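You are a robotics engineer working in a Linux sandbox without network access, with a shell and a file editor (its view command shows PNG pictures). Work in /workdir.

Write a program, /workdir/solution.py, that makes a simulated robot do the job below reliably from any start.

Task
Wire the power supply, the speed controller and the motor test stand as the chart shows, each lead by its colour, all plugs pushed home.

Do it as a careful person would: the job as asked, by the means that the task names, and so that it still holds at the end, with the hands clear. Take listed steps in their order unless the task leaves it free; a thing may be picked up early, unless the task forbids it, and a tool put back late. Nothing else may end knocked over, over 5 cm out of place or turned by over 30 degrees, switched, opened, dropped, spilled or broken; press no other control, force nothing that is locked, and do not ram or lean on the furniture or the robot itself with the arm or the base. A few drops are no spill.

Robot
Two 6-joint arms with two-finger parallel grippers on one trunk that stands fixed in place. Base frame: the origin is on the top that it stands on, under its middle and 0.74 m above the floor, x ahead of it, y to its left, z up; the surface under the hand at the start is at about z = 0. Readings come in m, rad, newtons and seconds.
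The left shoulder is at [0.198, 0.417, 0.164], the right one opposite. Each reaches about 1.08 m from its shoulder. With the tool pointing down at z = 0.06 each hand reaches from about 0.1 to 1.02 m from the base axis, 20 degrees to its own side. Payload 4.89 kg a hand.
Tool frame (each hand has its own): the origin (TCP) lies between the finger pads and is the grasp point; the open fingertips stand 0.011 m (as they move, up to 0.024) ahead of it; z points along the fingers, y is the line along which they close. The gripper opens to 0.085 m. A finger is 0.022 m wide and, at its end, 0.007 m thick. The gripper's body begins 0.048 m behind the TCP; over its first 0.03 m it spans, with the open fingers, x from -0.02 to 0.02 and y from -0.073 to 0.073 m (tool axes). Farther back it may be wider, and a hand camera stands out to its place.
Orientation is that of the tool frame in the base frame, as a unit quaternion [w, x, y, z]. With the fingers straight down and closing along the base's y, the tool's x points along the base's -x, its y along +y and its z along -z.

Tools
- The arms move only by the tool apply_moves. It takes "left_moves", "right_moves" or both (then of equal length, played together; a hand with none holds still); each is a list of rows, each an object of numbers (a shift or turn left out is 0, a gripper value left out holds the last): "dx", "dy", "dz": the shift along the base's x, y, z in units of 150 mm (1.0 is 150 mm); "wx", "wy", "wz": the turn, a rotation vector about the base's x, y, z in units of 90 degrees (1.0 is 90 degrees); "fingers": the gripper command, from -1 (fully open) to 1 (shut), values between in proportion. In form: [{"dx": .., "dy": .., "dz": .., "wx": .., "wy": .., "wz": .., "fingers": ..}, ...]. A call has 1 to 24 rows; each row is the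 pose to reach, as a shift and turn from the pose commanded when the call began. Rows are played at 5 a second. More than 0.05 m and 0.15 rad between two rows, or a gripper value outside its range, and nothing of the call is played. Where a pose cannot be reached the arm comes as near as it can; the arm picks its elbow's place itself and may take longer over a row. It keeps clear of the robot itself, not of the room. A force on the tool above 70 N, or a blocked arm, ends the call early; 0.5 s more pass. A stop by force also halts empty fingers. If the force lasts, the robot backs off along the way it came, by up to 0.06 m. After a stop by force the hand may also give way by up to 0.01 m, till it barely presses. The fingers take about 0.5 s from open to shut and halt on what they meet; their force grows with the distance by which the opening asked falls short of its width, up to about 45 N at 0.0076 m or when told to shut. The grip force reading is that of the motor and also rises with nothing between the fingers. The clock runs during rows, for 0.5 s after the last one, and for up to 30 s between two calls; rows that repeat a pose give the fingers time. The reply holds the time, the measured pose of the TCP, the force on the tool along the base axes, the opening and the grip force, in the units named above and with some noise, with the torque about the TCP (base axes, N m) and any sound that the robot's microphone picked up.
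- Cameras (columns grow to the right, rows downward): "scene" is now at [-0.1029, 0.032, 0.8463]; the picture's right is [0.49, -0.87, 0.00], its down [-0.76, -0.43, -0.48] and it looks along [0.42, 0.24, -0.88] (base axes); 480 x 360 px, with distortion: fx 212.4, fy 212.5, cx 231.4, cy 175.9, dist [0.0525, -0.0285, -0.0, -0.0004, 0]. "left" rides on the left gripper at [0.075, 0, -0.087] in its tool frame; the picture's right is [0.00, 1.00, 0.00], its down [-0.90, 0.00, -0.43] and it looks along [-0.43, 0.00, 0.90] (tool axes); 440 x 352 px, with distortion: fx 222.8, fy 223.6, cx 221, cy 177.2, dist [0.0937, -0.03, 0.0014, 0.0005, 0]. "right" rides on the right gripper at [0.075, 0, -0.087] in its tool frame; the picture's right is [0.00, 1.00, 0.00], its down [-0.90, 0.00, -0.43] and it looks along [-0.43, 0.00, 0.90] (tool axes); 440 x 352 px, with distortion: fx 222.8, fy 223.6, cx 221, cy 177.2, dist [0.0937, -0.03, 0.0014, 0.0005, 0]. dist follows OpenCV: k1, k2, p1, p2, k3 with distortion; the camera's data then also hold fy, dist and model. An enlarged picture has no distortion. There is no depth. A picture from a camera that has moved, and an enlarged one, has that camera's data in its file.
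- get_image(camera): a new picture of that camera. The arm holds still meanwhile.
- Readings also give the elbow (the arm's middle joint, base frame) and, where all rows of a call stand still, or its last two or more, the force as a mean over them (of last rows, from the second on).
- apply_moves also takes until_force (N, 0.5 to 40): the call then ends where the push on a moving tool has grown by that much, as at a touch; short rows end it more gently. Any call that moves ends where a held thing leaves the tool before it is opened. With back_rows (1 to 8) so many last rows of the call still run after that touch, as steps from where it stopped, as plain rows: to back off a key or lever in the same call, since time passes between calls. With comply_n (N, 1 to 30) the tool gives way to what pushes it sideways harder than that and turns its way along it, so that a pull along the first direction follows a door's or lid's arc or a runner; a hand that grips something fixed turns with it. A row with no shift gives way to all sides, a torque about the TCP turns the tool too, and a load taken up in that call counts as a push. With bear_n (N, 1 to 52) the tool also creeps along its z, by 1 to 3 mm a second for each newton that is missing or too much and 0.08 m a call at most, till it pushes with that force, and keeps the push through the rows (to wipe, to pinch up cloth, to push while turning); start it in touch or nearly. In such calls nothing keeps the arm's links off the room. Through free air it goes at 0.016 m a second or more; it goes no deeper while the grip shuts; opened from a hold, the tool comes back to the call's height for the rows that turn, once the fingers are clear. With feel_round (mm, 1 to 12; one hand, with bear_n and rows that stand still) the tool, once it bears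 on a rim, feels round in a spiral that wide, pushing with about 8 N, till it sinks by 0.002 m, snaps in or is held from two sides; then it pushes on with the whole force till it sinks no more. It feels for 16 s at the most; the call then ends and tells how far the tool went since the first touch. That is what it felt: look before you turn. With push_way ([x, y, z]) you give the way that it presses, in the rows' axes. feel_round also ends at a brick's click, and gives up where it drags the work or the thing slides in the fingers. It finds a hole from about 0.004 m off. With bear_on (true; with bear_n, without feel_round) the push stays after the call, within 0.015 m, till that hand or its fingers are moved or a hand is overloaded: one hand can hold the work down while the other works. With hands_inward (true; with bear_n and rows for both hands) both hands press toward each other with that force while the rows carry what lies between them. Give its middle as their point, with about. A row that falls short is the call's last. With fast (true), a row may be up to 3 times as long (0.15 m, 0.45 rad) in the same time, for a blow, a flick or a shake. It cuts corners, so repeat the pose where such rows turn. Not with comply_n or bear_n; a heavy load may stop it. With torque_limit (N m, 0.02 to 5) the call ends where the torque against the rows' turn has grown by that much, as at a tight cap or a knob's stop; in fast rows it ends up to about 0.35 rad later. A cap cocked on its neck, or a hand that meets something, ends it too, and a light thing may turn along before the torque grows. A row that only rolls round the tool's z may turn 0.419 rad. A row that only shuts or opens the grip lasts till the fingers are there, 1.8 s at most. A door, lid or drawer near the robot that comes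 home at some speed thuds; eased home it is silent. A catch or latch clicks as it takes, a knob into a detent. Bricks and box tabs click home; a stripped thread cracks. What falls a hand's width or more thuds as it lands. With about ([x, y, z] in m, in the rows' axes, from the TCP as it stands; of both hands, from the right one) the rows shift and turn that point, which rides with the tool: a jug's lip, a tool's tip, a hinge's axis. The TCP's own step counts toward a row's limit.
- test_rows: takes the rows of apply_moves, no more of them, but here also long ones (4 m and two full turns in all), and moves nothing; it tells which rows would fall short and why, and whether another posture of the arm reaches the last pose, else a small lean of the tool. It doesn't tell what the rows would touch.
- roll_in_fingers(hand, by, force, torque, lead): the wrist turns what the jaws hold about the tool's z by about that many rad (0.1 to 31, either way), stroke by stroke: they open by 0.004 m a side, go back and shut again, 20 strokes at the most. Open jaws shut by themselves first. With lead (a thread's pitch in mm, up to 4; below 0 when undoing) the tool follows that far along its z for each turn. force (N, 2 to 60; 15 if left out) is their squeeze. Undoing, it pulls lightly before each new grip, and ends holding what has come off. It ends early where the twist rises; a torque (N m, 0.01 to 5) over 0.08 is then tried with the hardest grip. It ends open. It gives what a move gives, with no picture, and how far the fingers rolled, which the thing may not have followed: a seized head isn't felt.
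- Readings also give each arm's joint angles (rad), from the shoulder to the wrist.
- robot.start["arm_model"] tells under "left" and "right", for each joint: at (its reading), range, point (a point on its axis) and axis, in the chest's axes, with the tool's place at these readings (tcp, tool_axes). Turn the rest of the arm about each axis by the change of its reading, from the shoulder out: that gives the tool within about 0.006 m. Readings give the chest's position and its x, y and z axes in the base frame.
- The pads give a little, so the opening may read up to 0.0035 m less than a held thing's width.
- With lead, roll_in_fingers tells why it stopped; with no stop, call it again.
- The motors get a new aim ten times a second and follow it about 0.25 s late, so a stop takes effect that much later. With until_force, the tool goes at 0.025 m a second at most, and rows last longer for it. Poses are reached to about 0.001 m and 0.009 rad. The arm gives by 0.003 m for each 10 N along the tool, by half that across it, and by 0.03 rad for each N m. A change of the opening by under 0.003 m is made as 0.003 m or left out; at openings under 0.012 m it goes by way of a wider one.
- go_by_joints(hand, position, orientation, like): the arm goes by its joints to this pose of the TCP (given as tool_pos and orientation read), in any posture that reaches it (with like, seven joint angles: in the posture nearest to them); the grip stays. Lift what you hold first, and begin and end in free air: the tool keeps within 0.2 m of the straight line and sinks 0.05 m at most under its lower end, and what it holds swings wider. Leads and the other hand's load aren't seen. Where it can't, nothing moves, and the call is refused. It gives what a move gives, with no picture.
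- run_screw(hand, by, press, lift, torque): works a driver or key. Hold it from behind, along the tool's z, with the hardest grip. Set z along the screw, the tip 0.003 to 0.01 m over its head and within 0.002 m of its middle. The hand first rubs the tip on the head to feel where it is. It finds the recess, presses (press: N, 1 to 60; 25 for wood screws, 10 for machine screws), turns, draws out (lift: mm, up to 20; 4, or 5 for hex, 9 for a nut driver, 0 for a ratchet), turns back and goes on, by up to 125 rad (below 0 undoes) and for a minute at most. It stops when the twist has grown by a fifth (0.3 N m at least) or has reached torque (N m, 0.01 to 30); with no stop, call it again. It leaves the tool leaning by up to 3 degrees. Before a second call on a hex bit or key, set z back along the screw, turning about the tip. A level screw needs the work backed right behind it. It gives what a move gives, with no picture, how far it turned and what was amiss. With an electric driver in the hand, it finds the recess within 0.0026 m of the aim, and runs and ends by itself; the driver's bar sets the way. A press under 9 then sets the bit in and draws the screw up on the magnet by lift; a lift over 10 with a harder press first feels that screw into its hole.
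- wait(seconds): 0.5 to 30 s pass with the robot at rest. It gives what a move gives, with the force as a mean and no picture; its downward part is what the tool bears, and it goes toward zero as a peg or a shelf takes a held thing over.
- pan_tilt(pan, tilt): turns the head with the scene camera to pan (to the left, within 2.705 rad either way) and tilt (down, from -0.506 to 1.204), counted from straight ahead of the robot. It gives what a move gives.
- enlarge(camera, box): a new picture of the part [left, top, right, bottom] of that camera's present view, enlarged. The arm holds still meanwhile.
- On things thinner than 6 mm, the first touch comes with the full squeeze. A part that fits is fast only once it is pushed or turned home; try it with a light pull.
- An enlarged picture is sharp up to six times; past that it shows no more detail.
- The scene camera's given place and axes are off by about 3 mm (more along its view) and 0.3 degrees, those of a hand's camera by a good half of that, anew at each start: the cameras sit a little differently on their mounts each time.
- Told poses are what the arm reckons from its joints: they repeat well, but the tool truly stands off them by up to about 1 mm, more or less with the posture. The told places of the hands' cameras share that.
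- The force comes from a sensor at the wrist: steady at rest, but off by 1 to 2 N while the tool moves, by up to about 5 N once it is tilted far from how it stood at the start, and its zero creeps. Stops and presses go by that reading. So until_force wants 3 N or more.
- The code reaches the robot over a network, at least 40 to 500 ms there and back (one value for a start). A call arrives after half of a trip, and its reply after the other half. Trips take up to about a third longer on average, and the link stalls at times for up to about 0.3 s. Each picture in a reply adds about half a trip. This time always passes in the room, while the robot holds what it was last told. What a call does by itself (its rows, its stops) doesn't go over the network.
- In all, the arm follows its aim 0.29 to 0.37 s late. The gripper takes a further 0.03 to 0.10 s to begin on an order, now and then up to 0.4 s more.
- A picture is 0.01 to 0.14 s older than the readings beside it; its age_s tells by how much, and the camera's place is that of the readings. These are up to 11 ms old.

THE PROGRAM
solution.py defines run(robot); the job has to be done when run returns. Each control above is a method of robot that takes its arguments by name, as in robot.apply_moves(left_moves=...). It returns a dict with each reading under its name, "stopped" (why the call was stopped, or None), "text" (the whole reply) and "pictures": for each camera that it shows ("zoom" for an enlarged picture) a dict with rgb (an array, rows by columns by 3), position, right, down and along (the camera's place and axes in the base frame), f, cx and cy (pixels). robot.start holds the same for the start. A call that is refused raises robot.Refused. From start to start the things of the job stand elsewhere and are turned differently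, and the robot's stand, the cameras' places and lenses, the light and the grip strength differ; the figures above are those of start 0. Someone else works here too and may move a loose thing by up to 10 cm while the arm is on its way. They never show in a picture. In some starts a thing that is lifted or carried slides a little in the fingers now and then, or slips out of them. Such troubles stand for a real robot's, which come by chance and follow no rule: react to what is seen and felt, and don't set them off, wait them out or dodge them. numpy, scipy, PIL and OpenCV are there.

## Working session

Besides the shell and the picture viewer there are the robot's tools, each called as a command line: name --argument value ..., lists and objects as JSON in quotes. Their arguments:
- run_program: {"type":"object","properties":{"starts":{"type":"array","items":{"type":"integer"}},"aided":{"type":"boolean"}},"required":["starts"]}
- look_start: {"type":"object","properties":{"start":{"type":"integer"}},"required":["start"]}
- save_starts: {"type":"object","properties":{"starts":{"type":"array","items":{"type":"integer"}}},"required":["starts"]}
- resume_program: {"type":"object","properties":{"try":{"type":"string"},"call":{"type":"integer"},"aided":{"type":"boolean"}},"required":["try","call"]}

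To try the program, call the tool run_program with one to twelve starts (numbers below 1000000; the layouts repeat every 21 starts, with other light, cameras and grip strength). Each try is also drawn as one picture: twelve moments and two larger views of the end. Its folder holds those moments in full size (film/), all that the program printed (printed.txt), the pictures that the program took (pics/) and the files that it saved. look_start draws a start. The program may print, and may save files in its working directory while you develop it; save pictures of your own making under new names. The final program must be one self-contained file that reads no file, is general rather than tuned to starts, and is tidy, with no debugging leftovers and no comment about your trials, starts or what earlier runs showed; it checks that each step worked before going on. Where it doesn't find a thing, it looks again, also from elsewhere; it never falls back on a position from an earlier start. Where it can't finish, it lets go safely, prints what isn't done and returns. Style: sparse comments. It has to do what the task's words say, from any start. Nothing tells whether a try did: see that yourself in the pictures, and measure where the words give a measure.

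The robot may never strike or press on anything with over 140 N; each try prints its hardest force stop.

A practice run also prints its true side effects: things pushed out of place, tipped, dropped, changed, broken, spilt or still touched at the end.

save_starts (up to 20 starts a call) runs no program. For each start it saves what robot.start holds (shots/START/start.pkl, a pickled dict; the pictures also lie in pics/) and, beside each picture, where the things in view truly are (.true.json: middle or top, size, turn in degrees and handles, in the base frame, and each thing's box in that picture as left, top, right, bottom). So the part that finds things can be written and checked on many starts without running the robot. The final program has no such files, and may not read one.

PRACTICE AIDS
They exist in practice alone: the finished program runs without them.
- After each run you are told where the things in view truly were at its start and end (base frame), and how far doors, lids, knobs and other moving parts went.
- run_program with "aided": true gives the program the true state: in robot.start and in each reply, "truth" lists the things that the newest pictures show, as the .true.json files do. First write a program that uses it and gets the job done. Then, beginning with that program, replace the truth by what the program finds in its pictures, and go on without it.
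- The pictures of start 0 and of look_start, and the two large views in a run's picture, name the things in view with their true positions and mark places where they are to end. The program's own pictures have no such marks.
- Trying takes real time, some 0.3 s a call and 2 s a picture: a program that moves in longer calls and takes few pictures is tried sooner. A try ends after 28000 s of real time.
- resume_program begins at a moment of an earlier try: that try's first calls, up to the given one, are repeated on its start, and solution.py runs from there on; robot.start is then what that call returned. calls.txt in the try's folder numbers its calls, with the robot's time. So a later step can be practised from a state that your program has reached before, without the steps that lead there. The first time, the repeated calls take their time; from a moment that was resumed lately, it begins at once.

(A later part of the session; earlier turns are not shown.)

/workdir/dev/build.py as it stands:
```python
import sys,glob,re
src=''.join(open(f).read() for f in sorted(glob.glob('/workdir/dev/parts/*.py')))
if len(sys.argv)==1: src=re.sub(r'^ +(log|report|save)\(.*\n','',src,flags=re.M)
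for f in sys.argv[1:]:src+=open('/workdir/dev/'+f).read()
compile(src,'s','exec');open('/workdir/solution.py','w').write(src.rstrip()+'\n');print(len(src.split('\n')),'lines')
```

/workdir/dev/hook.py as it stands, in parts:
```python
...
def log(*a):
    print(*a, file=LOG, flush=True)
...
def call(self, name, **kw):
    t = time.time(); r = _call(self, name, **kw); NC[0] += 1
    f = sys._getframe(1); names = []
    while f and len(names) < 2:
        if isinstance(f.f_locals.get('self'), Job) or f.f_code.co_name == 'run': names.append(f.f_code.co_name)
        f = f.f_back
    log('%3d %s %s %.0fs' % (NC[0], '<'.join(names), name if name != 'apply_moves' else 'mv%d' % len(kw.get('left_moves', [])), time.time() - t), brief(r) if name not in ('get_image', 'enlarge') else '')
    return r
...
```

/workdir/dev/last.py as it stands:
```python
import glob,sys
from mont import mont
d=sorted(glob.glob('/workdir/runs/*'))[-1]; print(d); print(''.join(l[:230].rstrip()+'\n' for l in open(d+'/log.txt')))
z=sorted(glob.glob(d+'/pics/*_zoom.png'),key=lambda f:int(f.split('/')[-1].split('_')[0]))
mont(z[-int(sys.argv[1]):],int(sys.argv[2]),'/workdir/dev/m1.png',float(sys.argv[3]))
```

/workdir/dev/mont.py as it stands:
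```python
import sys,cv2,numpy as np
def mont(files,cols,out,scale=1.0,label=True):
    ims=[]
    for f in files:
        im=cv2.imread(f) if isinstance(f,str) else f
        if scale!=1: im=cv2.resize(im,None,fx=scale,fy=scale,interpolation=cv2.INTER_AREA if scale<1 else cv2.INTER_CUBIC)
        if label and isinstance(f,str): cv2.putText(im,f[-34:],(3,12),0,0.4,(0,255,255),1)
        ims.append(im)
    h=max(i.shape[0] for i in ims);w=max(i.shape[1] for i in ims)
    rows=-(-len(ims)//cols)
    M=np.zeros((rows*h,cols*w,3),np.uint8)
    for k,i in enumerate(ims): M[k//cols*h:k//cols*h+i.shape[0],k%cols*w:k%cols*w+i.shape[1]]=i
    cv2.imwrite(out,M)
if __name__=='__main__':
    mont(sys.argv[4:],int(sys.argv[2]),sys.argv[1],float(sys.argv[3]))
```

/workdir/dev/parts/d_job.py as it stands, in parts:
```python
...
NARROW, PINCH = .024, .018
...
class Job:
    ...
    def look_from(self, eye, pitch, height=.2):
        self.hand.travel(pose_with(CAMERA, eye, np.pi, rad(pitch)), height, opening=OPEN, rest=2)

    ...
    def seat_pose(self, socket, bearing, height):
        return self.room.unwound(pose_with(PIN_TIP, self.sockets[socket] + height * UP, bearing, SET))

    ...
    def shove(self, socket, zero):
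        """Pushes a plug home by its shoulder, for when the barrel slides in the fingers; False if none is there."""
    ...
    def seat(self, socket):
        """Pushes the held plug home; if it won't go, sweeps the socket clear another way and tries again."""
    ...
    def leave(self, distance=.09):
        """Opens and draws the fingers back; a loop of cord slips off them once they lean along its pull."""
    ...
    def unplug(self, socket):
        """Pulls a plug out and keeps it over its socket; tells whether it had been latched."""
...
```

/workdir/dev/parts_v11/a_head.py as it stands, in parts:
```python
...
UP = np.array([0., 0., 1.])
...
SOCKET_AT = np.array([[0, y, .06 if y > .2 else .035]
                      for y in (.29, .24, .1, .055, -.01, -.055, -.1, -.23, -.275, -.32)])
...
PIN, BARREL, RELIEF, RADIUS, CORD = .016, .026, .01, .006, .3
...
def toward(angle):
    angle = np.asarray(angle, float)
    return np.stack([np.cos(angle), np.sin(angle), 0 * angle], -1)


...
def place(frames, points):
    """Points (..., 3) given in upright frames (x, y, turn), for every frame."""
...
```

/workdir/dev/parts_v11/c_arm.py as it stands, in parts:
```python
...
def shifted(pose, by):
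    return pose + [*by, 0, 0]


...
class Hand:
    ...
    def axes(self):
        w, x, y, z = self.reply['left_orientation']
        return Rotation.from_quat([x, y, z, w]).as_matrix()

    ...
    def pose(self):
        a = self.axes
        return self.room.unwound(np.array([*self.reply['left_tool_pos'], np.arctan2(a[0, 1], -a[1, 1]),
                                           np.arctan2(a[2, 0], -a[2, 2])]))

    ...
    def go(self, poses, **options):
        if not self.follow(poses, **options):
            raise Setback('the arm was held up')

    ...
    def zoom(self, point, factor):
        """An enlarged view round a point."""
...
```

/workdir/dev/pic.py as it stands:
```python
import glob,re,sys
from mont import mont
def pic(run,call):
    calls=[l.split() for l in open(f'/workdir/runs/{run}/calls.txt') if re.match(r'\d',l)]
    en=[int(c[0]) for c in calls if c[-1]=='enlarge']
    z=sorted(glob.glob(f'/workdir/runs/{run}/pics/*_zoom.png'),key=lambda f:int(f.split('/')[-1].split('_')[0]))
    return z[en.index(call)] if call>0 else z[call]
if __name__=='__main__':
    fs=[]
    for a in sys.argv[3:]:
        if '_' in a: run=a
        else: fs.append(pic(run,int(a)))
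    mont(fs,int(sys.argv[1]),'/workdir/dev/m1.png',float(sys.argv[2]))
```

run_program --starts '[133,135,137,138,139,142,144,145,146,149,150,161]' --aided false

```text
start 133: the program ran to its end; ended at 731 s after 260 calls; force stops 0; side effects: none; picture: runs/049_start133/film.png
truly, at the start (base frame, m): red test lead middle [0.373, -0.017, 0.003]; red banana plug middle [0.37, 0.157, 0.006], turned 2.0 degrees; red banana plug middle [0.376, -0.191, 0.006], turned 4.0 degrees; black test lead middle [0.308, 0.459, 0.003]; black banana plug middle [0.321, 0.627, 0.006], turned 9.0 degrees; black banana plug middle [0.303, 0.292, 0.006], turned -174.0 degrees; yellow test lead middle [0.321, -0.067, 0.003]; yellow banana plug middle [0.305, 0.107, 0.006], turned 6.0 degrees; yellow banana plug middle [0.338, -0.24, 0.006], turned -179.0 degrees; blue test lead middle [0.404, 0.203, 0.003]; blue banana plug middle [0.392, 0.376, 0.006], turned 6.0 degrees; blue banana plug middle [0.417, 0.029, 0.006], turned 6.0 degrees; white test lead middle [0.313, 0.389, 0.004]; white banana plug middle [0.329, 0.216, 0.006], turned -174.0 degrees; wiring chart middle [0.551, 0.311, 0.133], turned -85.0 degrees
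truly, at the end (base frame, m): red test lead middle [0.218, 0.431, 0.083]; red banana plug middle [0.225, 0.53, 0.07], turned 28.0 degrees; red banana plug middle [0.225, 0.34, 0.046], turned -2.0 degrees; black test lead middle [0.228, 0.377, 0.09]; black banana plug middle [0.225, 0.295, 0.046], turned -157.0 degrees; black banana plug middle [0.225, 0.48, 0.07], turned -140.0 degrees; yellow test lead middle [0.224, 0.092, 0.09]; yellow banana plug middle [0.225, -0.035, 0.046], turned -178.0 degrees; yellow banana plug middle [0.225, 0.23, 0.046], turned 137.0 degrees; blue test lead middle [0.183, 0.083, 0.081]; blue banana plug middle [0.225, 0.185, 0.046], turned -101.0 degrees; blue banana plug middle [0.225, 0.01, 0.046], turned 9.0 degrees; white test lead middle [0.204, 0.041, 0.088]; white banana plug middle [0.225, 0.14, 0.046], turned 179.0 degrees; white banana plug middle [0.225, -0.08, 0.046], turned 129.0 degrees; wiring chart middle [0.551, 0.311, 0.133], turned -85.0 degrees

start 135: the program ran to its end; ended at 1040 s after 329 calls; force stops 0; side effects: none; picture: runs/049_start135/film.png
truly, at the start (base frame, m): red test lead middle [0.438, 0.158, 0.003]; red banana plug middle [0.46, 0.331, 0.006], turned -6.0 degrees; red banana plug middle [0.415, -0.015, 0.006], turned -4.0 degrees; black test lead middle [0.427, 0.455, 0.003]; black banana plug middle [0.428, 0.629, 0.006], turned 1.0 degrees; black banana plug middle [0.427, 0.281, 0.006], turned 2.0 degrees; yellow test lead middle [0.361, 0.051, 0.003]; yellow banana plug middle [0.331, 0.223, 0.006], turned 11.0 degrees; yellow banana plug middle [0.39, -0.12, 0.006], turned -175.0 degrees; blue test lead middle [0.405, 0.299, 0.003]; blue banana plug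 middle [0.394, 0.473, 0.006], turned 5.0 degrees; blue banana plug middle [0.409, 0.124, 0.006], turned 170.0 degrees; white test lead middle [0.375, 0.542, 0.003]; white banana plug middle [0.359, 0.715, 0.006], turned 7.0 degrees; white banana plug middle [0.391, 0.369, 0.006], turned 8.0 degrees; wiring chart middle [0.609, 0.353, 0.133], turned -84.0 degrees
truly, at the end (base frame, m): red test lead middle [0.222, 0.526, 0.083]; red banana plug middle [0.225, 0.44, 0.047], turned -172.0 degrees; red banana plug middle [0.225, 0.63, 0.07], turned 154.0 degrees; black test lead middle [0.236, 0.468, 0.094]; black banana plug middle [0.225, 0.395, 0.046], turned -177.0 degrees; black banana plug middle [0.225, 0.58, 0.07], turned -30.0 degrees; yellow test lead middle [0.227, 0.205, 0.085]; yellow banana plug middle [0.225, 0.065, 0.046], turned -118.0 degrees; yellow banana plug middle [0.225, 0.33, 0.046], turned -19.0 degrees; blue test lead middle [0.182, 0.185, 0.077]; blue banana plug middle [0.225, 0.285, 0.046], turned -70.0 degrees; blue banana plug middle [0.225, 0.11, 0.046], turned 3.0 degrees; white test lead middle [0.213, 0.142, 0.091]; white banana plug middle [0.225, 0.02, 0.046], turned -77.0 degrees; white banana plug middle [0.225, 0.24, 0.046], turned 10.0 degrees; wiring chart middle [0.609, 0.353, 0.133], turned -84.0 degrees

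start 137: the program ran to its end; ended at 1019 s after 393 calls; force stops 0; side effects: none; picture: runs/049_start137/film.png
truly, at the start (base frame, m): red test lead middle [0.328, -0.085, 0.003]; red banana plug middle [0.353, 0.087, 0.006], turned -7.0 degrees; red banana plug middle [0.303, -0.258, 0.006], turned -5.0 degrees; black test lead middle [0.281, 0.493, 0.003]; black banana plug middle [0.236, 0.66, 0.006], turned 21.0 degrees; black banana plug middle [0.322, 0.324, 0.006], turned 16.0 degrees; yellow test lead middle [0.333, 0.073, 0.003]; yellow banana plug middle [0.33, 0.247, 0.006], turned 1.0 degrees; yellow banana plug middle [0.334, -0.101, 0.006], turned 179.0 degrees; blue test lead middle [0.391, 0.209, 0.003]; blue banana plug middle [0.395, 0.383, 0.006], turned 0.0 degrees; blue banana plug middle [0.387, 0.035, 0.006], turned 1.0 degrees; white test lead middle [0.381, 0.409, 0.003]; white banana plug middle [0.377, 0.583, 0.006], turned 3.0 degrees; white banana plug middle [0.385, 0.236, 0.006], turned 4.0 degrees; wiring chart middle [0.543, 0.276, 0.133], turned -88.0 degrees
truly, at the end (base frame, m): red test lead middle [0.22, 0.431, 0.085]; red banana plug middle [0.225, 0.34, 0.046], turned 170.0 degrees; red banana plug middle [0.225, 0.53, 0.07], turned -144.0 degrees; black test lead middle [0.246, 0.367, 0.109]; black banana plug middle [0.225, 0.48, 0.07], turned -175.0 degrees; black banana plug middle [0.225, 0.295, 0.046], turned 38.0 degrees; yellow test lead middle [0.228, 0.104, 0.083]; yellow banana plug middle [0.225, 0.23, 0.046], turned -162.0 degrees; yellow banana plug middle [0.225, -0.035, 0.046], turned 132.0 degrees; blue test lead middle [0.182, 0.084, 0.086]; blue banana plug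 middle [0.225, 0.185, 0.046], turned -108.0 degrees; blue banana plug middle [0.225, 0.01, 0.046], turned 2.0 degrees; white test lead middle [0.219, 0.043, 0.098]; white banana plug middle [0.225, 0.14, 0.046], turned -175.0 degrees; white banana plug middle [0.225, -0.08, 0.046], turned 73.0 degrees; wiring chart middle [0.543, 0.276, 0.133], turned -88.0 degrees
Trying again: the arm was held up
Trying again: no room to take the yellow plug
Trying again: the yellow plug is not where it should be

start 138: the program ran to its end; ended at 894 s after 331 calls; force stops 0; side effects: none; picture: runs/049_start138/film.png
truly, at the start (base frame, m): red test lead middle [0.491, -0.002, 0.003]; red banana plug middle [0.464, 0.17, 0.006], turned 10.0 degrees; red banana plug middle [0.518, -0.174, 0.006], turned 12.0 degrees; black test lead middle [0.307, 0.366, 0.003]; black banana plug middle [0.318, 0.193, 0.006], turned 6.0 degrees; yellow test lead middle [0.366, -0.123, 0.003]; yellow banana plug middle [0.326, 0.046, 0.006], turned 14.0 degrees; yellow banana plug middle [0.405, -0.293, 0.006], turned -171.0 degrees; blue test lead middle [0.401, 0.231, 0.003]; blue banana plug middle [0.4, 0.405, 0.006], turned 2.0 degrees; blue banana plug middle [0.402, 0.057, 0.006], turned 2.0 degrees; white test lead middle [0.377, 0.367, 0.003]; white banana plug middle [0.394, 0.541, 0.006], turned -4.0 degrees; white banana plug middle [0.361, 0.194, 0.006], turned -3.0 degrees; wiring chart middle [0.598, 0.161, 0.133], turned -87.0 degrees
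truly, at the end (base frame, m): red test lead middle [0.213, 0.333, 0.078]; red banana plug middle [0.225, 0.43, 0.07], turned 80.0 degrees; red banana plug middle [0.225, 0.24, 0.046], turned 18.0 degrees; black test lead middle [0.231, 0.268, 0.095]; black banana plug middle [0.225, 0.195, 0.046], turned 10.0 degrees; yellow test lead middle [0.214, -0.006, 0.09]; yellow banana plug middle [0.225, 0.13, 0.046], turned -81.0 degrees; yellow banana plug middle [0.225, -0.135, 0.046], turned 7.0 degrees; blue test lead middle [0.186, -0.019, 0.072]; blue banana plug middle [0.225, 0.085, 0.046], turned -45.0 degrees; blue banana plug middle [0.225, -0.09, 0.046], turned 6.0 degrees; white test lead middle [0.213, -0.06, 0.086]; white banana plug middle [0.225, 0.04, 0.046], turned -174.0 degrees; white banana plug middle [0.225, -0.18, 0.046], turned 149.0 degrees; wiring chart middle [0.598, 0.161, 0.133], turned -87.0 degrees
Trying again: the arm was held up
Trying again: the fingers do not hold the black lead alone

start 139: the program ran to its end; ended at 948 s after 315 calls; force stops 0; side effects: none; picture: runs/049_start139/film.png
truly, at the start (base frame, m): red test lead middle [0.413, 0.055, 0.003]; red banana plug middle [0.426, 0.228, 0.006], turned -3.0 degrees; red banana plug middle [0.4, -0.119, 0.006], turned -1.0 degrees; black test lead middle [0.324, 0.427, 0.003]; black banana plug middle [0.326, 0.253, 0.006], turned 3.0 degrees; yellow test lead middle [0.3, 0.1, 0.003]; yellow banana plug middle [0.294, 0.274, 0.006], turned 3.0 degrees; yellow banana plug middle [0.306, -0.074, 0.006], turned 178.0 degrees; blue test lead middle [0.396, 0.209, 0.003]; blue banana plug middle [0.409, 0.383, 0.006], turned -1.0 degrees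; blue banana plug middle [0.365, 0.037, 0.006], turned -13.0 degrees; white test lead middle [0.387, 0.404, 0.003]; white banana plug middle [0.384, 0.579, 0.006], turned 4.0 degrees; white banana plug middle [0.389, 0.23, 0.006], turned 5.0 degrees; wiring chart middle [0.551, 0.244, 0.133], turned -92.0 degrees
truly, at the end (base frame, m): red test lead middle [0.216, 0.432, 0.082]; red banana plug middle [0.225, 0.53, 0.07], turned 26.0 degrees; red banana plug middle [0.225, 0.34, 0.046], turned -7.0 degrees; black test lead middle [0.247, 0.367, 0.103]; black banana plug middle [0.225, 0.48, 0.07], turned -170.0 degrees; black banana plug middle [0.225, 0.295, 0.046], turned 41.0 degrees; yellow test lead middle [0.217, 0.095, 0.093]; yellow banana plug middle [0.225, 0.23, 0.046], turned -141.0 degrees; yellow banana plug middle [0.225, -0.035, 0.046], turned 7.0 degrees; blue test lead middle [0.186, 0.095, 0.066]; blue banana plug middle [0.225, 0.01, 0.046], turned 118.0 degrees; blue banana plug middle [0.225, 0.185, 0.046], turned 2.0 degrees; white test lead middle [0.209, 0.039, 0.098]; white banana plug middle [0.225, -0.08, 0.046], turned -120.0 degrees; white banana plug middle [0.225, 0.14, 0.046], turned 1.0 degrees; wiring chart middle [0.551, 0.244, 0.133], turned -92.0 degrees

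start 142: the program ran to its end; ended at 835 s after 309 calls; force stops 0; side effects: none; picture: runs/049_start142/film.png
truly, at the start (base frame, m): red test lead middle [0.43, 0.151, 0.003]; red banana plug middle [0.425, 0.325, 0.006], turned 3.0 degrees; red banana plug middle [0.435, -0.023, 0.006], turned 5.0 degrees; black test lead middle [0.299, 0.54, 0.003]; black banana plug middle [0.299, 0.714, 0.006], turned 2.0 degrees; black banana plug middle [0.299, 0.366, 0.006], turned 2.0 degrees; yellow test lead middle [0.314, 0.121, 0.003]; yellow banana plug middle [0.313, 0.295, 0.006], turned 1.0 degrees; yellow banana plug middle [0.315, -0.053, 0.006], turned 176.0 degrees; blue test lead middle [0.423, 0.429, 0.003]; blue banana plug middle [0.444, 0.602, 0.006], turned -5.0 degrees; blue banana plug middle [0.402, 0.257, 0.006], turned -5.0 degrees; white test lead middle [0.385, 0.508, 0.003]; white banana plug middle [0.396, 0.681, 0.006], turned -2.0 degrees; white banana plug middle [0.375, 0.334, 0.006], turned -1.0 degrees; wiring chart middle [0.58, 0.197, 0.133], turned -82.0 degrees
truly, at the end (base frame, m): red test lead middle [0.221, 0.52, 0.101]; red banana plug middle [0.225, 0.63, 0.07], turned 62.0 degrees; red banana plug middle [0.225, 0.44, 0.046], turned 3.0 degrees; black test lead middle [0.24, 0.472, 0.09]; black banana plug middle [0.225, 0.58, 0.07], turned 153.0 degrees; black banana plug middle [0.225, 0.395, 0.046], turned 11.0 degrees; yellow test lead middle [0.228, 0.206, 0.082]; yellow banana plug middle [0.225, 0.33, 0.046], turned 167.0 degrees; yellow banana plug middle [0.225, 0.065, 0.046], turned 46.0 degrees; blue test lead middle [0.182, 0.182, 0.083]; blue banana plug middle [0.225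, 0.285, 0.046], turned -75.0 degrees; blue banana plug middle [0.225, 0.11, 0.046], turned 5.0 degrees; white test lead middle [0.203, 0.142, 0.091]; white banana plug middle [0.225, 0.02, 0.046], turned -101.0 degrees; white banana plug middle [0.225, 0.24, 0.046], turned 14.0 degrees; wiring chart middle [0.58, 0.197, 0.133], turned -82.0 degrees

start 144: the program ran to its end; ended at 928 s after 327 calls; force stops 0; side effects: none; picture: runs/049_start144/film.png
truly, at the start (base frame, m): red test lead middle [0.313, 0.024, 0.003]; red banana plug middle [0.326, 0.195, 0.006], turned 4.0 degrees; red banana plug middle [0.276, -0.146, 0.006], turned -11.0 degrees; black test lead middle [0.304, 0.523, 0.003]; black banana plug middle [0.315, 0.35, 0.006], turned 6.0 degrees; yellow test lead middle [0.371, 0.1, 0.003]; yellow banana plug middle [0.347, 0.272, 0.006], turned 11.0 degrees; yellow banana plug middle [0.396, -0.072, 0.006], turned -171.0 degrees; blue test lead middle [0.412, 0.206, 0.003]; blue banana plug middle [0.413, 0.378, 0.006], turned -6.0 degrees; blue banana plug middle [0.459, 0.046, 0.006], turned -152.0 degrees; white test lead middle [0.372, 0.536, 0.003]; white banana plug middle [0.392, 0.709, 0.006], turned -5.0 degrees; white banana plug middle [0.352, 0.364, 0.006], turned -4.0 degrees; wiring chart middle [0.578, 0.28, 0.133], turned -85.0 degrees
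truly, at the end (base frame, m): red banana plug middle [0.225, 0.44, 0.046], turned -175.0 degrees; black test lead middle [0.246, 0.471, 0.096]; yellow test lead middle [0.225, 0.204, 0.087]; yellow banana plug middle [0.225, 0.065, 0.046], turned -135.0 degrees; yellow banana plug middle [0.225, 0.33, 0.046], turned -9.0 degrees; blue test lead middle [0.186, 0.187, 0.068]; blue banana plug middle [0.225, 0.11, 0.046], turned -173.0 degrees; blue banana plug middle [0.225, 0.285, 0.046], turned 138.0 degrees; white test lead middle [0.205, 0.14, 0.09]; white banana plug middle [0.225, 0.02, 0.046], turned -109.0 degrees; white banana plug middle [0.225, 0.24, 0.046], turned 12.0 degrees; wiring chart middle [0.578, 0.28, 0.133], turned -85.0 degrees

start 145: the program ran to its end; ended at 953 s after 319 calls; force stops 0; side effects: none; picture: runs/049_start145/film.png
truly, at the start (base frame, m): red test lead middle [0.39, 0.085, 0.003]; red banana plug middle [0.366, 0.256, 0.006], turned -159.0 degrees; red banana plug middle [0.413, -0.088, 0.006], turned 8.0 degrees; black test lead middle [0.284, 0.613, 0.003]; black banana plug middle [0.272, 0.786, 0.006], turned 5.0 degrees; black banana plug middle [0.296, 0.439, 0.006], turned 6.0 degrees; yellow test lead middle [0.334, 0.178, 0.003]; yellow banana plug middle [0.333, 0.351, 0.006], turned 1.0 degrees; yellow banana plug middle [0.335, 0.003, 0.006], turned 168.0 degrees; blue test lead middle [0.397, 0.278, 0.003]; blue banana plug middle [0.416, 0.451, 0.006], turned 173.0 degrees; blue banana plug middle [0.379, 0.105, 0.006], turned -4.0 degrees; white test lead middle [0.341, 0.613, 0.003]; white banana plug middle [0.334, 0.787, 0.006], turned 4.0 degrees; white banana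 plug middle [0.349, 0.439, 0.006], turned 5.0 degrees; retract box middle [0.255, 0.955, 0.016], turned -90.0 degrees
truly, at the end (base frame, m): red test lead middle [0.189, 0.592, 0.09]; red banana plug middle [0.225, 0.68, 0.07], turned 10.0 degrees; black test lead middle [0.213, 0.53, 0.083]; black banana plug middle [0.225, 0.445, 0.046], turned -171.0 degrees; black banana plug middle [0.225, 0.63, 0.07], turned -179.0 degrees; yellow test lead middle [0.226, 0.253, 0.086]; yellow banana plug middle [0.225, 0.115, 0.046], turned 48.0 degrees; blue test lead middle [0.229, 0.23, 0.079]; blue banana plug middle [0.225, 0.16, 0.046], turned -165.0 degrees; white test lead middle [0.219, 0.191, 0.102]; white banana plug middle [0.225, 0.07, 0.046], turned -119.0 degrees; white banana plug middle [0.225, 0.29, 0.046], turned -29.0 degrees; wiring chart middle [0.592, 0.366, 0.133], turned -80.0 degrees

start 146: the program ran to its end; ended at 958 s after 325 calls; force stops 0; side effects: none; picture: runs/049_start146/film.png
truly, at the start (base frame, m): red test lead middle [0.373, 0.178, 0.003]; red banana plug middle [0.369, 0.351, 0.006], turned 3.0 degrees; red banana plug middle [0.377, 0.004, 0.006], turned 4.0 degrees; black test lead middle [0.374, 0.662, 0.003]; black banana plug middle [0.429, 0.823, 0.006], turned -9.0 degrees; black banana plug middle [0.323, 0.501, 0.006], turned 159.0 degrees; yellow test lead middle [0.314, 0.197, 0.003]; yellow banana plug middle [0.317, 0.37, 0.006], turned 0.0 degrees; yellow banana plug middle [0.31, 0.023, 0.006], turned 174.0 degrees; blue test lead middle [0.404, 0.452, 0.003]; blue banana plug middle [0.432, 0.624, 0.006], turned -17.0 degrees; blue banana plug middle [0.411, 0.279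, 0.006], turned 21.0 degrees; white test lead middle [0.367, 0.611, 0.004]; white banana plug middle [0.354, 0.786, 0.006], turned 2.0 degrees; white banana plug middle [0.369, 0.436, 0.006], turned 174.0 degrees; retract box middle [0.255, 1.005, 0.016], turned -90.0 degrees
truly, at the end (base frame, m): yellow test lead middle [0.229, 0.297, 0.096]; yellow banana plug middle [0.225, 0.165, 0.046], turned -180.0 degrees; blue test lead middle [0.219, 0.287, 0.074]; blue banana plug middle [0.225, 0.385, 0.046], turned 96.0 degrees; blue banana plug middle [0.225, 0.21, 0.046], turned 12.0 degrees; white test lead middle [0.215, 0.24, 0.094]; white banana plug middle [0.225, 0.12, 0.046], turned -27.0 degrees; white banana plug middle [0.225, 0.34, 0.046], turned -11.0 degrees; wiring chart middle [0.546, 0.336, 0.133], turned -89.0 degrees

start 149: the program ran to its end; ended at 869 s after 301 calls; force stops 0; side effects: none; picture: runs/049_start149/film.png
truly, at the start (base frame, m): red test lead middle [0.324, 0.011, 0.003]; red banana plug middle [0.365, 0.181, 0.006], turned -15.0 degrees; red banana plug middle [0.274, -0.156, 0.006], turned -23.0 degrees; black test lead middle [0.291, 0.596, 0.003]; black banana plug middle [0.28, 0.769, 0.006], turned 5.0 degrees; black banana plug middle [0.302, 0.422, 0.006], turned 6.0 degrees; yellow test lead middle [0.244, 0.183, 0.02]; yellow banana plug middle [0.296, 0.341, 0.006], turned 178.0 degrees; yellow banana plug middle [0.127, 0.075, 0.008], turned -54.0 degrees; blue test lead middle [0.415, 0.279, 0.003]; blue banana plug middle [0.418, 0.453, 0.006], turned 1.0 degrees; blue banana plug middle [0.412, 0.105, 0.006], turned 1.0 degrees; white test lead middle [0.339, 0.588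, 0.003]; white banana plug middle [0.339, 0.762, 0.006], turned 2.0 degrees; white banana plug middle [0.34, 0.414, 0.006], turned 3.0 degrees; wiring chart middle [0.56, 0.26, 0.133], turned -84.0 degrees
truly, at the end (base frame, m): red test lead middle [0.213, 0.526, 0.099]; red banana plug middle [0.225, 0.44, 0.046], turned -179.0 degrees; black test lead middle [0.217, 0.471, 0.103]; black banana plug middle [0.225, 0.395, 0.046], turned 9.0 degrees; yellow test lead middle [0.228, 0.201, 0.082]; yellow banana plug middle [0.225, 0.33, 0.046], turned 15.0 degrees; yellow banana plug middle [0.225, 0.065, 0.046], turned 157.0 degrees; blue test lead middle [0.183, 0.181, 0.084]; blue banana plug middle [0.225, 0.285, 0.046], turned -69.0 degrees; blue banana plug middle [0.225, 0.11, 0.046], turned 8.0 degrees; white test lead middle [0.204, 0.14, 0.094]; white banana plug middle [0.225, 0.02, 0.046], turned -98.0 degrees; white banana plug middle [0.225, 0.24, 0.046], turned 11.0 degrees; wiring chart middle [0.56, 0.26, 0.133], turned -84.0 degrees

start 150: the program ran to its end; ended at 1008 s after 333 calls; force stops 0; side effects: none; picture: runs/049_start150/film.png
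truly, at the start (base frame, m): red test lead middle [0.405, 0.114, 0.003]; red banana plug middle [0.363, 0.283, 0.006], turned 11.0 degrees; red banana plug middle [0.448, -0.054, 0.006], turned -167.0 degrees; black test lead middle [0.298, 0.591, 0.003]; black banana plug middle [0.289, 0.764, 0.006], turned 4.0 degrees; black banana plug middle [0.307, 0.417, 0.006], turned 5.0 degrees; yellow test lead middle [0.301, 0.137, 0.003]; yellow banana plug middle [0.298, 0.311, 0.006], turned 2.0 degrees; yellow banana plug middle [0.304, -0.037, 0.006], turned 177.0 degrees; blue test lead middle [0.403, 0.381, 0.003]; blue banana plug middle [0.391, 0.217, 0.006], turned 18.0 degrees; white test lead middle [0.399, 0.574, 0.003]; white banana plug middle [0.422, 0.747, 0.006], turned -6.0 degrees; white banana plug middle [0.381, 0.402, 0.006], turned -2.0 degrees; wiring chart middle [0.556, 0.287, 0.133], turned -98.0 degrees; retract box middle [0.255, 0.955, 0.016], turned -90.0 degrees
truly, at the end (base frame, m): red test lead middle [0.19, 0.592, 0.085]; red banana plug middle [0.225, 0.68, 0.07], turned -3.0 degrees; yellow test lead middle [0.226, 0.254, 0.087]; yellow banana plug middle [0.225, 0.115, 0.046], turned 28.0 degrees; blue test lead middle [0.22, 0.275, 0.082]; blue banana plug middle [0.225, 0.16, 0.046], turned -137.0 degrees; blue banana plug middle [0.225, 0.335, 0.046], turned -2.0 degrees; white test lead middle [0.219, 0.188, 0.105]; white banana plug middle [0.225, 0.07, 0.046], turned -132.0 degrees; white banana plug middle [0.225, 0.29, 0.046], turned -37.0 degrees; wiring chart middle [0.556, 0.287, 0.133], turned -98.0 degrees

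start 161: the program ran to its end; ended at 924 s after 291 calls; force stops 0; side effects: none; picture: runs/049_start161/film.png
truly, at the start (base frame, m): red test lead middle [0.358, 0.18, 0.003]; red banana plug middle [0.365, 0.354, 0.006], turned -1.0 degrees; red banana plug middle [0.35, 0.006, 0.006], turned 1.0 degrees; black test lead middle [0.305, 0.676, 0.003]; black banana plug middle [0.283, 0.848, 0.006], turned 9.0 degrees; black banana plug middle [0.327, 0.503, 0.006], turned 10.0 degrees; yellow test lead middle [0.308, 0.18, 0.003]; yellow banana plug middle [0.313, 0.354, 0.006], turned -1.0 degrees; yellow banana plug middle [0.301, 0.006, 0.006], turned 174.0 degrees; blue test lead middle [0.415, 0.456, 0.003]; blue banana plug middle [0.442, 0.628, 0.006], turned -7.0 degrees; blue banana plug middle [0.388, 0.285, 0.006], turned -7.0 degrees; white test lead middle [0.381, 0.609, 0.003]; white banana plug middle [0.396, 0.782, 0.006], turned -3.0 degrees; white banana plug middle [0.367, 0.435, 0.006], turned -3.0 degrees; wiring chart middle [0.547, 0.298, 0.133], turned -89.0 degrees
truly, at the end (base frame, m): red test lead middle [0.213, 0.628, 0.087]; red banana plug middle [0.225, 0.54, 0.046], turned -179.0 degrees; black test lead middle [0.196, 0.601, 0.082]; black banana plug middle [0.225, 0.495, 0.046], turned -10.0 degrees; yellow test lead middle [0.225, 0.299, 0.093]; yellow banana plug middle [0.225, 0.165, 0.046], turned 177.0 degrees; yellow banana plug middle [0.225, 0.43, 0.046], turned -44.0 degrees; blue test lead middle [0.225, 0.278, 0.095]; blue banana plug middle [0.225, 0.21, 0.046], turned -174.0 degrees; blue banana plug middle [0.225, 0.385, 0.046], turned -43.0 degrees; white test lead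 middle [0.21, 0.238, 0.089]; white banana plug middle [0.225, 0.12, 0.046], turned -50.0 degrees; wiring chart middle [0.547, 0.298, 0.133], turned -89.0 degrees
```

```bash
cd /workdir/dev; python3 pic.py 6 .62 $(for s in 133 135 137 138 139 142; do echo 049_start$s -3 -2 -1; done); cp m1.png m2.png; python3 pic.py 6 .62 $(for s in 144 145 146 149 150 161; do echo 049_start$s -3 -2 -1; done); ls ../runs/049_start135/pics | tail -12; ls ../runs/049_start135/film; head -75 ../runs/049_start135/calls.txt | tail -56 | awk '{printf "%s:%s:%s ",$1,$2,substr($4,1,3)} END {print ""}'
```

```text
326_zoom.json
326_zoom.png
343_zoom.json
343_zoom.png
351_zoom.json
351_zoom.png
370_zoom.json
370_zoom.png
372_zoom.json
372_zoom.png
374_zoom.json
374_zoom.png
00_0s.png
01_25s.png
02_83s.png
03_126s.png
04_166s.png
05_216s.png
06_327s.png
07_427s.png
08_532s.png
09_664s.png
10_932s.png
11_1040s.png
20:35.8:enl 21:40.8:app 22:41.2:enl 23:43.2:app 24:45.8:app 25:48.6:app 26:65.3:app 27:70.2:app 28:75.0:app 29:79.1:app 30:83.3:app 31:83.7:enl 32:93.9:app 33:94.2:enl 34:104.4:app 35:104.9:enl 36:115.3:app 37:115.9:enl 38:126.0:app 39:126.4:enl 40:129.0:app 41:131.0:app 42:133.0:app 43:134.9:app 44:137.0:app 45:139.0:app 46:140.6:app 47:143.6:app 48:155.4:app 49:157.4:app 50:159.4:app 51:161.4:app 52:163.4:app 53:165.8:app 54:170.6:app 55:172.6:app 56:175.3:app 57:177.7:app 58:180.7:app 59:181.0:enl 60:191.0:app 61:191.3:enl 62:194.1:app 63:196.1:app 64:198.1:app 65:200.0:app 66:202.0:app 67:204.0:app 68:206.4:app 69:211.2:app 70:216.0:app 71:216.3:enl 72:219.0:app 73:221.6:app 74:224.2:app 75:226.5:app 
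```

View /workdir/dev/m2.png

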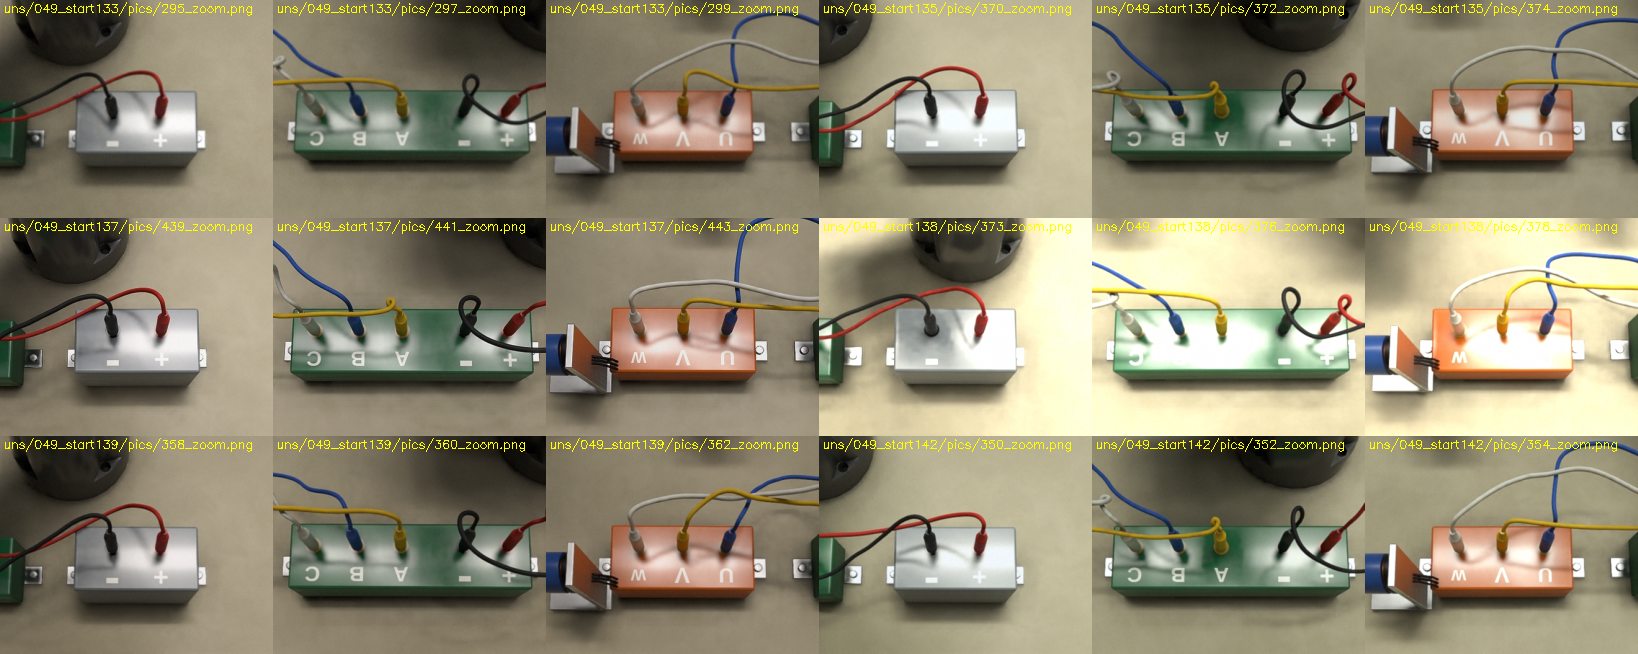

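View /workdir/dev/m1.png

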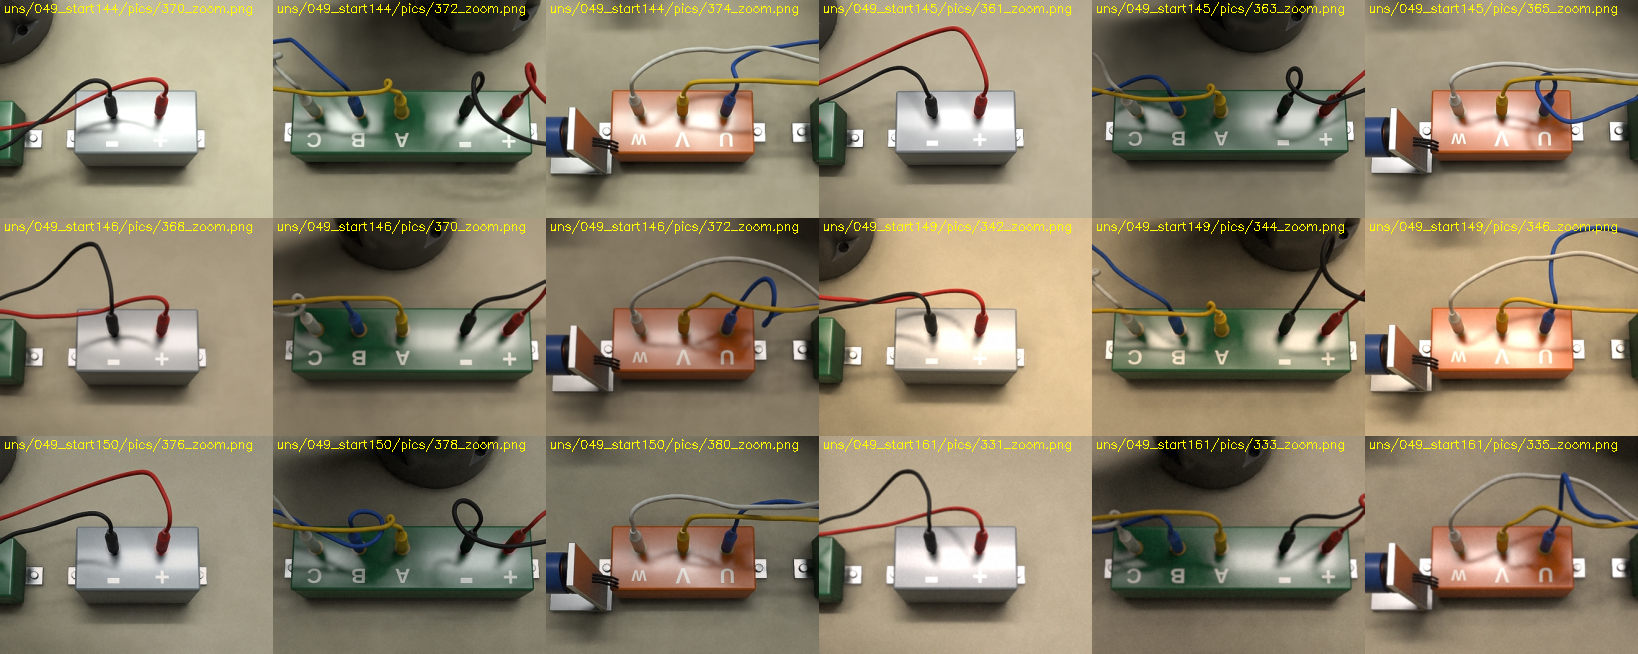

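```bash
cd /workdir/dev; python3 pic.py 4 .9 049_start135 31 33 35 37 39 59 61 -2; cat > x17.py <<'EOF'
def tr(tag):
    r = JOB.robot.get_image(camera='left'); T = r.get('truth') or []
    if isinstance(T, dict): T = T.get('things', T.get('left', []))
    log(tag, [t for t in T if 'red banana' in str(t)])
def run(robot):
    j=Job(robot);h=j.hand;h.opening=NARROW
    j.room.row=np.array([.225,.34,0]);j.sockets=place(j.room.row,SOCKET_AT)
    h.whole=h.call('get_image',camera='left')['pictures']['left']
    h.camera=h.axes.T@np.subtract(h.whole['position'],h.reply['left_tool_pos'])
    p=j.seat_pose(2,h.pose[3],-PIN)
    h.go([shifted(p,.04*toward(p[3])+.012*UP)],opening=.05,rest=2)
    h.zoom(j.sockets[2]+.005*UP,5); tr('near')
    j.look_from(j.sockets[2]+[.12,0,.2],32,.2)
    h.zoom(j.sockets[2]+.005*UP,5); tr('far')
EOF
python3 build.py hook.py x17.py
```

```text
1507 lines
```

View /workdir/dev/m1.png

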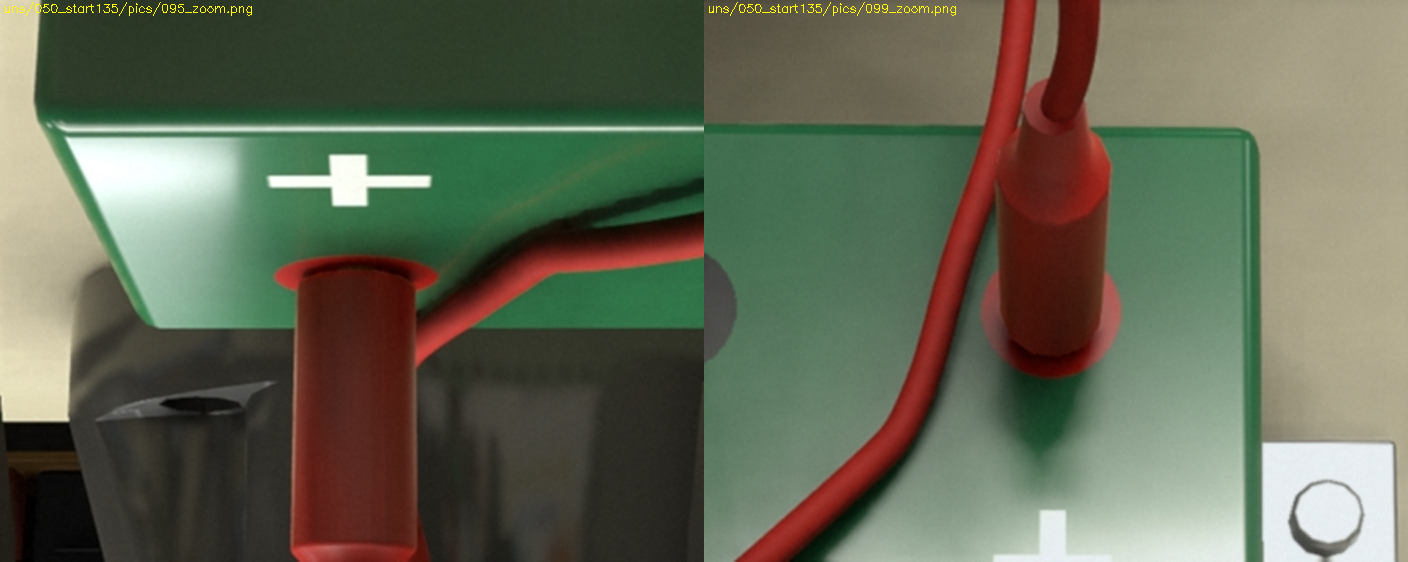

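resume_program --try "049_start135" --call 69 --aided true

```text
start 135: the program ran to its end; ended at 224 s after 8 calls; force stops 0; side effects: none; picture: runs/050_start135/film.png
truly, at the start (base frame, m): red test lead middle [0.438, 0.158, 0.003]; red banana plug middle [0.46, 0.331, 0.006], turned -6.0 degrees; red banana plug middle [0.415, -0.015, 0.006], turned -4.0 degrees; black test lead middle [0.427, 0.455, 0.003]; black banana plug middle [0.428, 0.629, 0.006], turned 1.0 degrees; black banana plug middle [0.427, 0.281, 0.006], turned 2.0 degrees; yellow test lead middle [0.361, 0.051, 0.003]; yellow banana plug middle [0.331, 0.223, 0.006], turned 11.0 degrees; yellow banana plug middle [0.39, -0.12, 0.006], turned -175.0 degrees; blue test lead middle [0.405, 0.299, 0.003]; blue banana plug middle [0.394, 0.473, 0.006], turned 5.0 degrees; blue banana plug middle [0.409, 0.124, 0.006], turned 170.0 degrees; white test lead middle [0.375, 0.542, 0.003]; white banana plug middle [0.359, 0.715, 0.006], turned 7.0 degrees; white banana plug middle [0.391, 0.369, 0.006], turned 8.0 degrees; wiring chart middle [0.609, 0.353, 0.133], turned -84.0 degrees
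truly, at the end (base frame, m): red test lead middle [0.239, 0.406, 0.048]; red banana plug middle [0.225, 0.44, 0.047], turned -172.0 degrees; red banana plug middle [0.336, 0.3, 0.008], turned 62.0 degrees; black test lead middle [0.427, 0.455, 0.003]; black banana plug middle [0.428, 0.629, 0.006], turned 1.0 degrees; black banana plug middle [0.427, 0.281, 0.006], turned 2.0 degrees; yellow test lead middle [0.361, 0.051, 0.003]; yellow banana plug middle [0.333, 0.224, 0.006], turned 16.0 degrees; yellow banana plug middle [0.39, -0.12, 0.006], turned 14.0 degrees; blue test lead middle [0.405, 0.299, 0.003]; blue banana plug middle [0.394, 0.473, 0.006], turned 5.0 degrees; blue banana plug middle [0.409, 0.124, 0.006], turned 171.0 degrees; white test lead middle [0.375, 0.542, 0.003]; white banana plug middle [0.391, 0.369, 0.006], turned 8.0 degrees; wiring chart middle [0.609, 0.353, 0.133], turned -84.0 degrees
```

```bash
cd /workdir/dev; cp final_v11.py ../solution.py; d=$(ls -d ../runs/* | tail -1); cut -c1-700 $d/log.txt; python3 last.py 2 2 1.6 > /dev/null
```

```text
  1 run get_image 2s 
  2 run mv4 4s t213.5 p[0.2841 0.4396 0.0764] 360/-45 j6 2.85 F[ 1.1 -1.3  0.2] T[ 0.15  0.08 -0.03] w0.0496 g0  
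  3 run enlarge 1s 
near [{'name': 'red banana plug', 'centre': [0.225, 0.44, 0.047], 'size': [0.012, 0.012, 0.052], 'yaw': -172.0, 'tilt': 1, 'foot_top_z': [0.021, 0.073]}, {'name': 'red banana plug', 'centre': [0.336, 0.3, 0.008], 'size': [0.012, 0.012, 0.052], 'yaw': 62.0, 'tilt': 75, 'foot_top_z': [-0.006, 0.023]}]
  4 look_from<run mv15 7s t218.6 p[0.3229 0.4395 0.0983] 270/-7 j6 1.06 F[-0.4  0.4 -0.4] T[-0.05 -0.05 -0.03] w0.0852 g0  
  5 look_from<run mv15 6s t222.5 p[0.3629 0.44   0.1215] 180/32 j6 -0.30 F[ 0.3 -0.3 -0.1] T[0.06 0.02 0.03] w0.0852 g0  
  6 run enlarge 1s 
far [{'name': 'red banana plug', 'centre': [0.225, 0.44, 0.047], 'size': [0.012, 0.012, 0.052], 'yaw': -172.0, 'tilt': 1, 'foot_top_z': [0.021, 0.073]}, {'name': 'red banana plug', 'centre': [0.336, 0.3, 0.008], 'size': [0.012, 0.012, 0.052], 'yaw': 62.0, 'tilt': 75, 'foot_top_z': [-0.006, 0.023]}]
```

View /workdir/dev/m1.png

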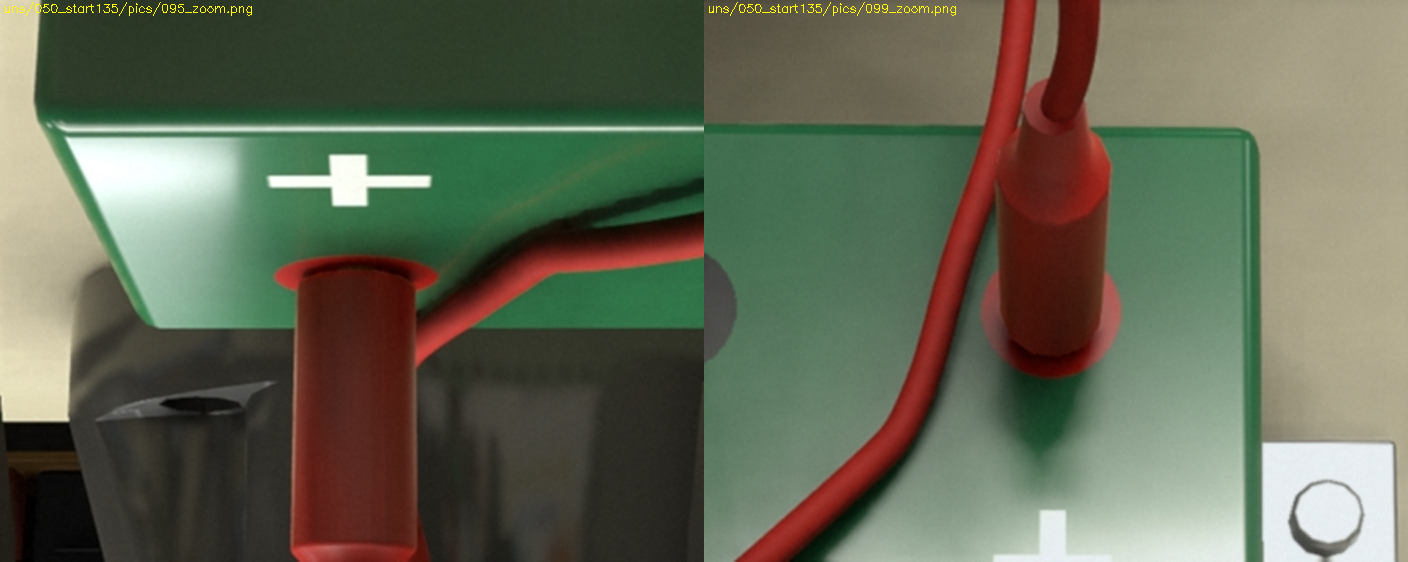

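```bash
cd /workdir/dev; cat > x17.py <<'EOF'
def tr(tag):
    r = JOB.robot.get_image(camera='left'); T = r.get('truth') or []
    if isinstance(T, dict): T = T.get('things', T.get('left', []))
    log(tag, [(t['centre'],t['tilt'],t['foot_top_z']) for t in T if 'red banana' in str(t)])
def run(robot):
    j=Job(robot);h=j.hand;h.opening=NARROW;j.colour='red'
    j.room.row=np.array([.225,.34,0]);j.sockets=place(j.room.row,SOCKET_AT)
    h.whole=h.call('get_image',camera='left')['pictures']['left']
    h.camera=h.axes.T@np.subtract(h.whole['position'],h.reply['left_tool_pos'])
    p=j.seat_pose(2,h.pose[3],-PIN); j.seated[2]=p
    h.go([shifted(p,.03*toward(p[3])+.008*UP),p],step=.012,rest=2); tr('before')
    h.heard['snap']=1
    j.shove(2,1.); tr('pressed')
    j.leave(); tr('left')
    j.update_room=lambda:None
    log('latched',j.unplug(2))
    j.seat(2); tr('again')
    h.go([shifted(p,.04*toward(p[3])+.012*UP)],opening=.05,rest=2)
    h.zoom(j.sockets[2]+.005*UP,5); tr('near')
EOF
python3 build.py hook.py x17.py
```

```text
1512 lines
```

resume_program --try "049_start135" --call 69 --aided true

```text
start 135: the program ran to its end; ended at 267 s after 29 calls; force stops 0; side effects: none; picture: runs/051_start135/film.png
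truly, at the start (base frame, m): red test lead middle [0.438, 0.158, 0.003]; red banana plug middle [0.46, 0.331, 0.006], turned -6.0 degrees; red banana plug middle [0.415, -0.015, 0.006], turned -4.0 degrees; black test lead middle [0.427, 0.455, 0.003]; black banana plug middle [0.428, 0.629, 0.006], turned 1.0 degrees; black banana plug middle [0.427, 0.281, 0.006], turned 2.0 degrees; yellow test lead middle [0.361, 0.051, 0.003]; yellow banana plug middle [0.331, 0.223, 0.006], turned 11.0 degrees; yellow banana plug middle [0.39, -0.12, 0.006], turned -175.0 degrees; blue test lead middle [0.405, 0.299, 0.003]; blue banana plug middle [0.394, 0.473, 0.006], turned 5.0 degrees; blue banana plug middle [0.409, 0.124, 0.006], turned 170.0 degrees; white test lead middle [0.375, 0.542, 0.003]; white banana plug middle [0.359, 0.715, 0.006], turned 7.0 degrees; white banana plug middle [0.391, 0.369, 0.006], turned 8.0 degrees; wiring chart middle [0.609, 0.353, 0.133], turned -84.0 degrees
truly, at the end (base frame, m): red test lead middle [0.239, 0.406, 0.048]; red banana plug middle [0.225, 0.44, 0.046], turned -172.0 degrees; red banana plug middle [0.341, 0.305, 0.008], turned 65.0 degrees; black test lead middle [0.427, 0.455, 0.003]; black banana plug middle [0.428, 0.629, 0.006], turned 1.0 degrees; black banana plug middle [0.427, 0.281, 0.006], turned 2.0 degrees; yellow test lead middle [0.361, 0.051, 0.003]; yellow banana plug middle [0.333, 0.224, 0.006], turned 16.0 degrees; yellow banana plug middle [0.39, -0.12, 0.006], turned 14.0 degrees; blue test lead middle [0.405, 0.299, 0.003]; blue banana plug middle [0.394, 0.473, 0.006], turned 5.0 degrees; blue banana plug middle [0.409, 0.124, 0.006], turned 171.0 degrees; white test lead middle [0.375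, 0.542, 0.003]; white banana plug middle [0.391, 0.369, 0.006], turned 8.0 degrees; wiring chart middle [0.609, 0.353, 0.133], turned -84.0 degrees
```

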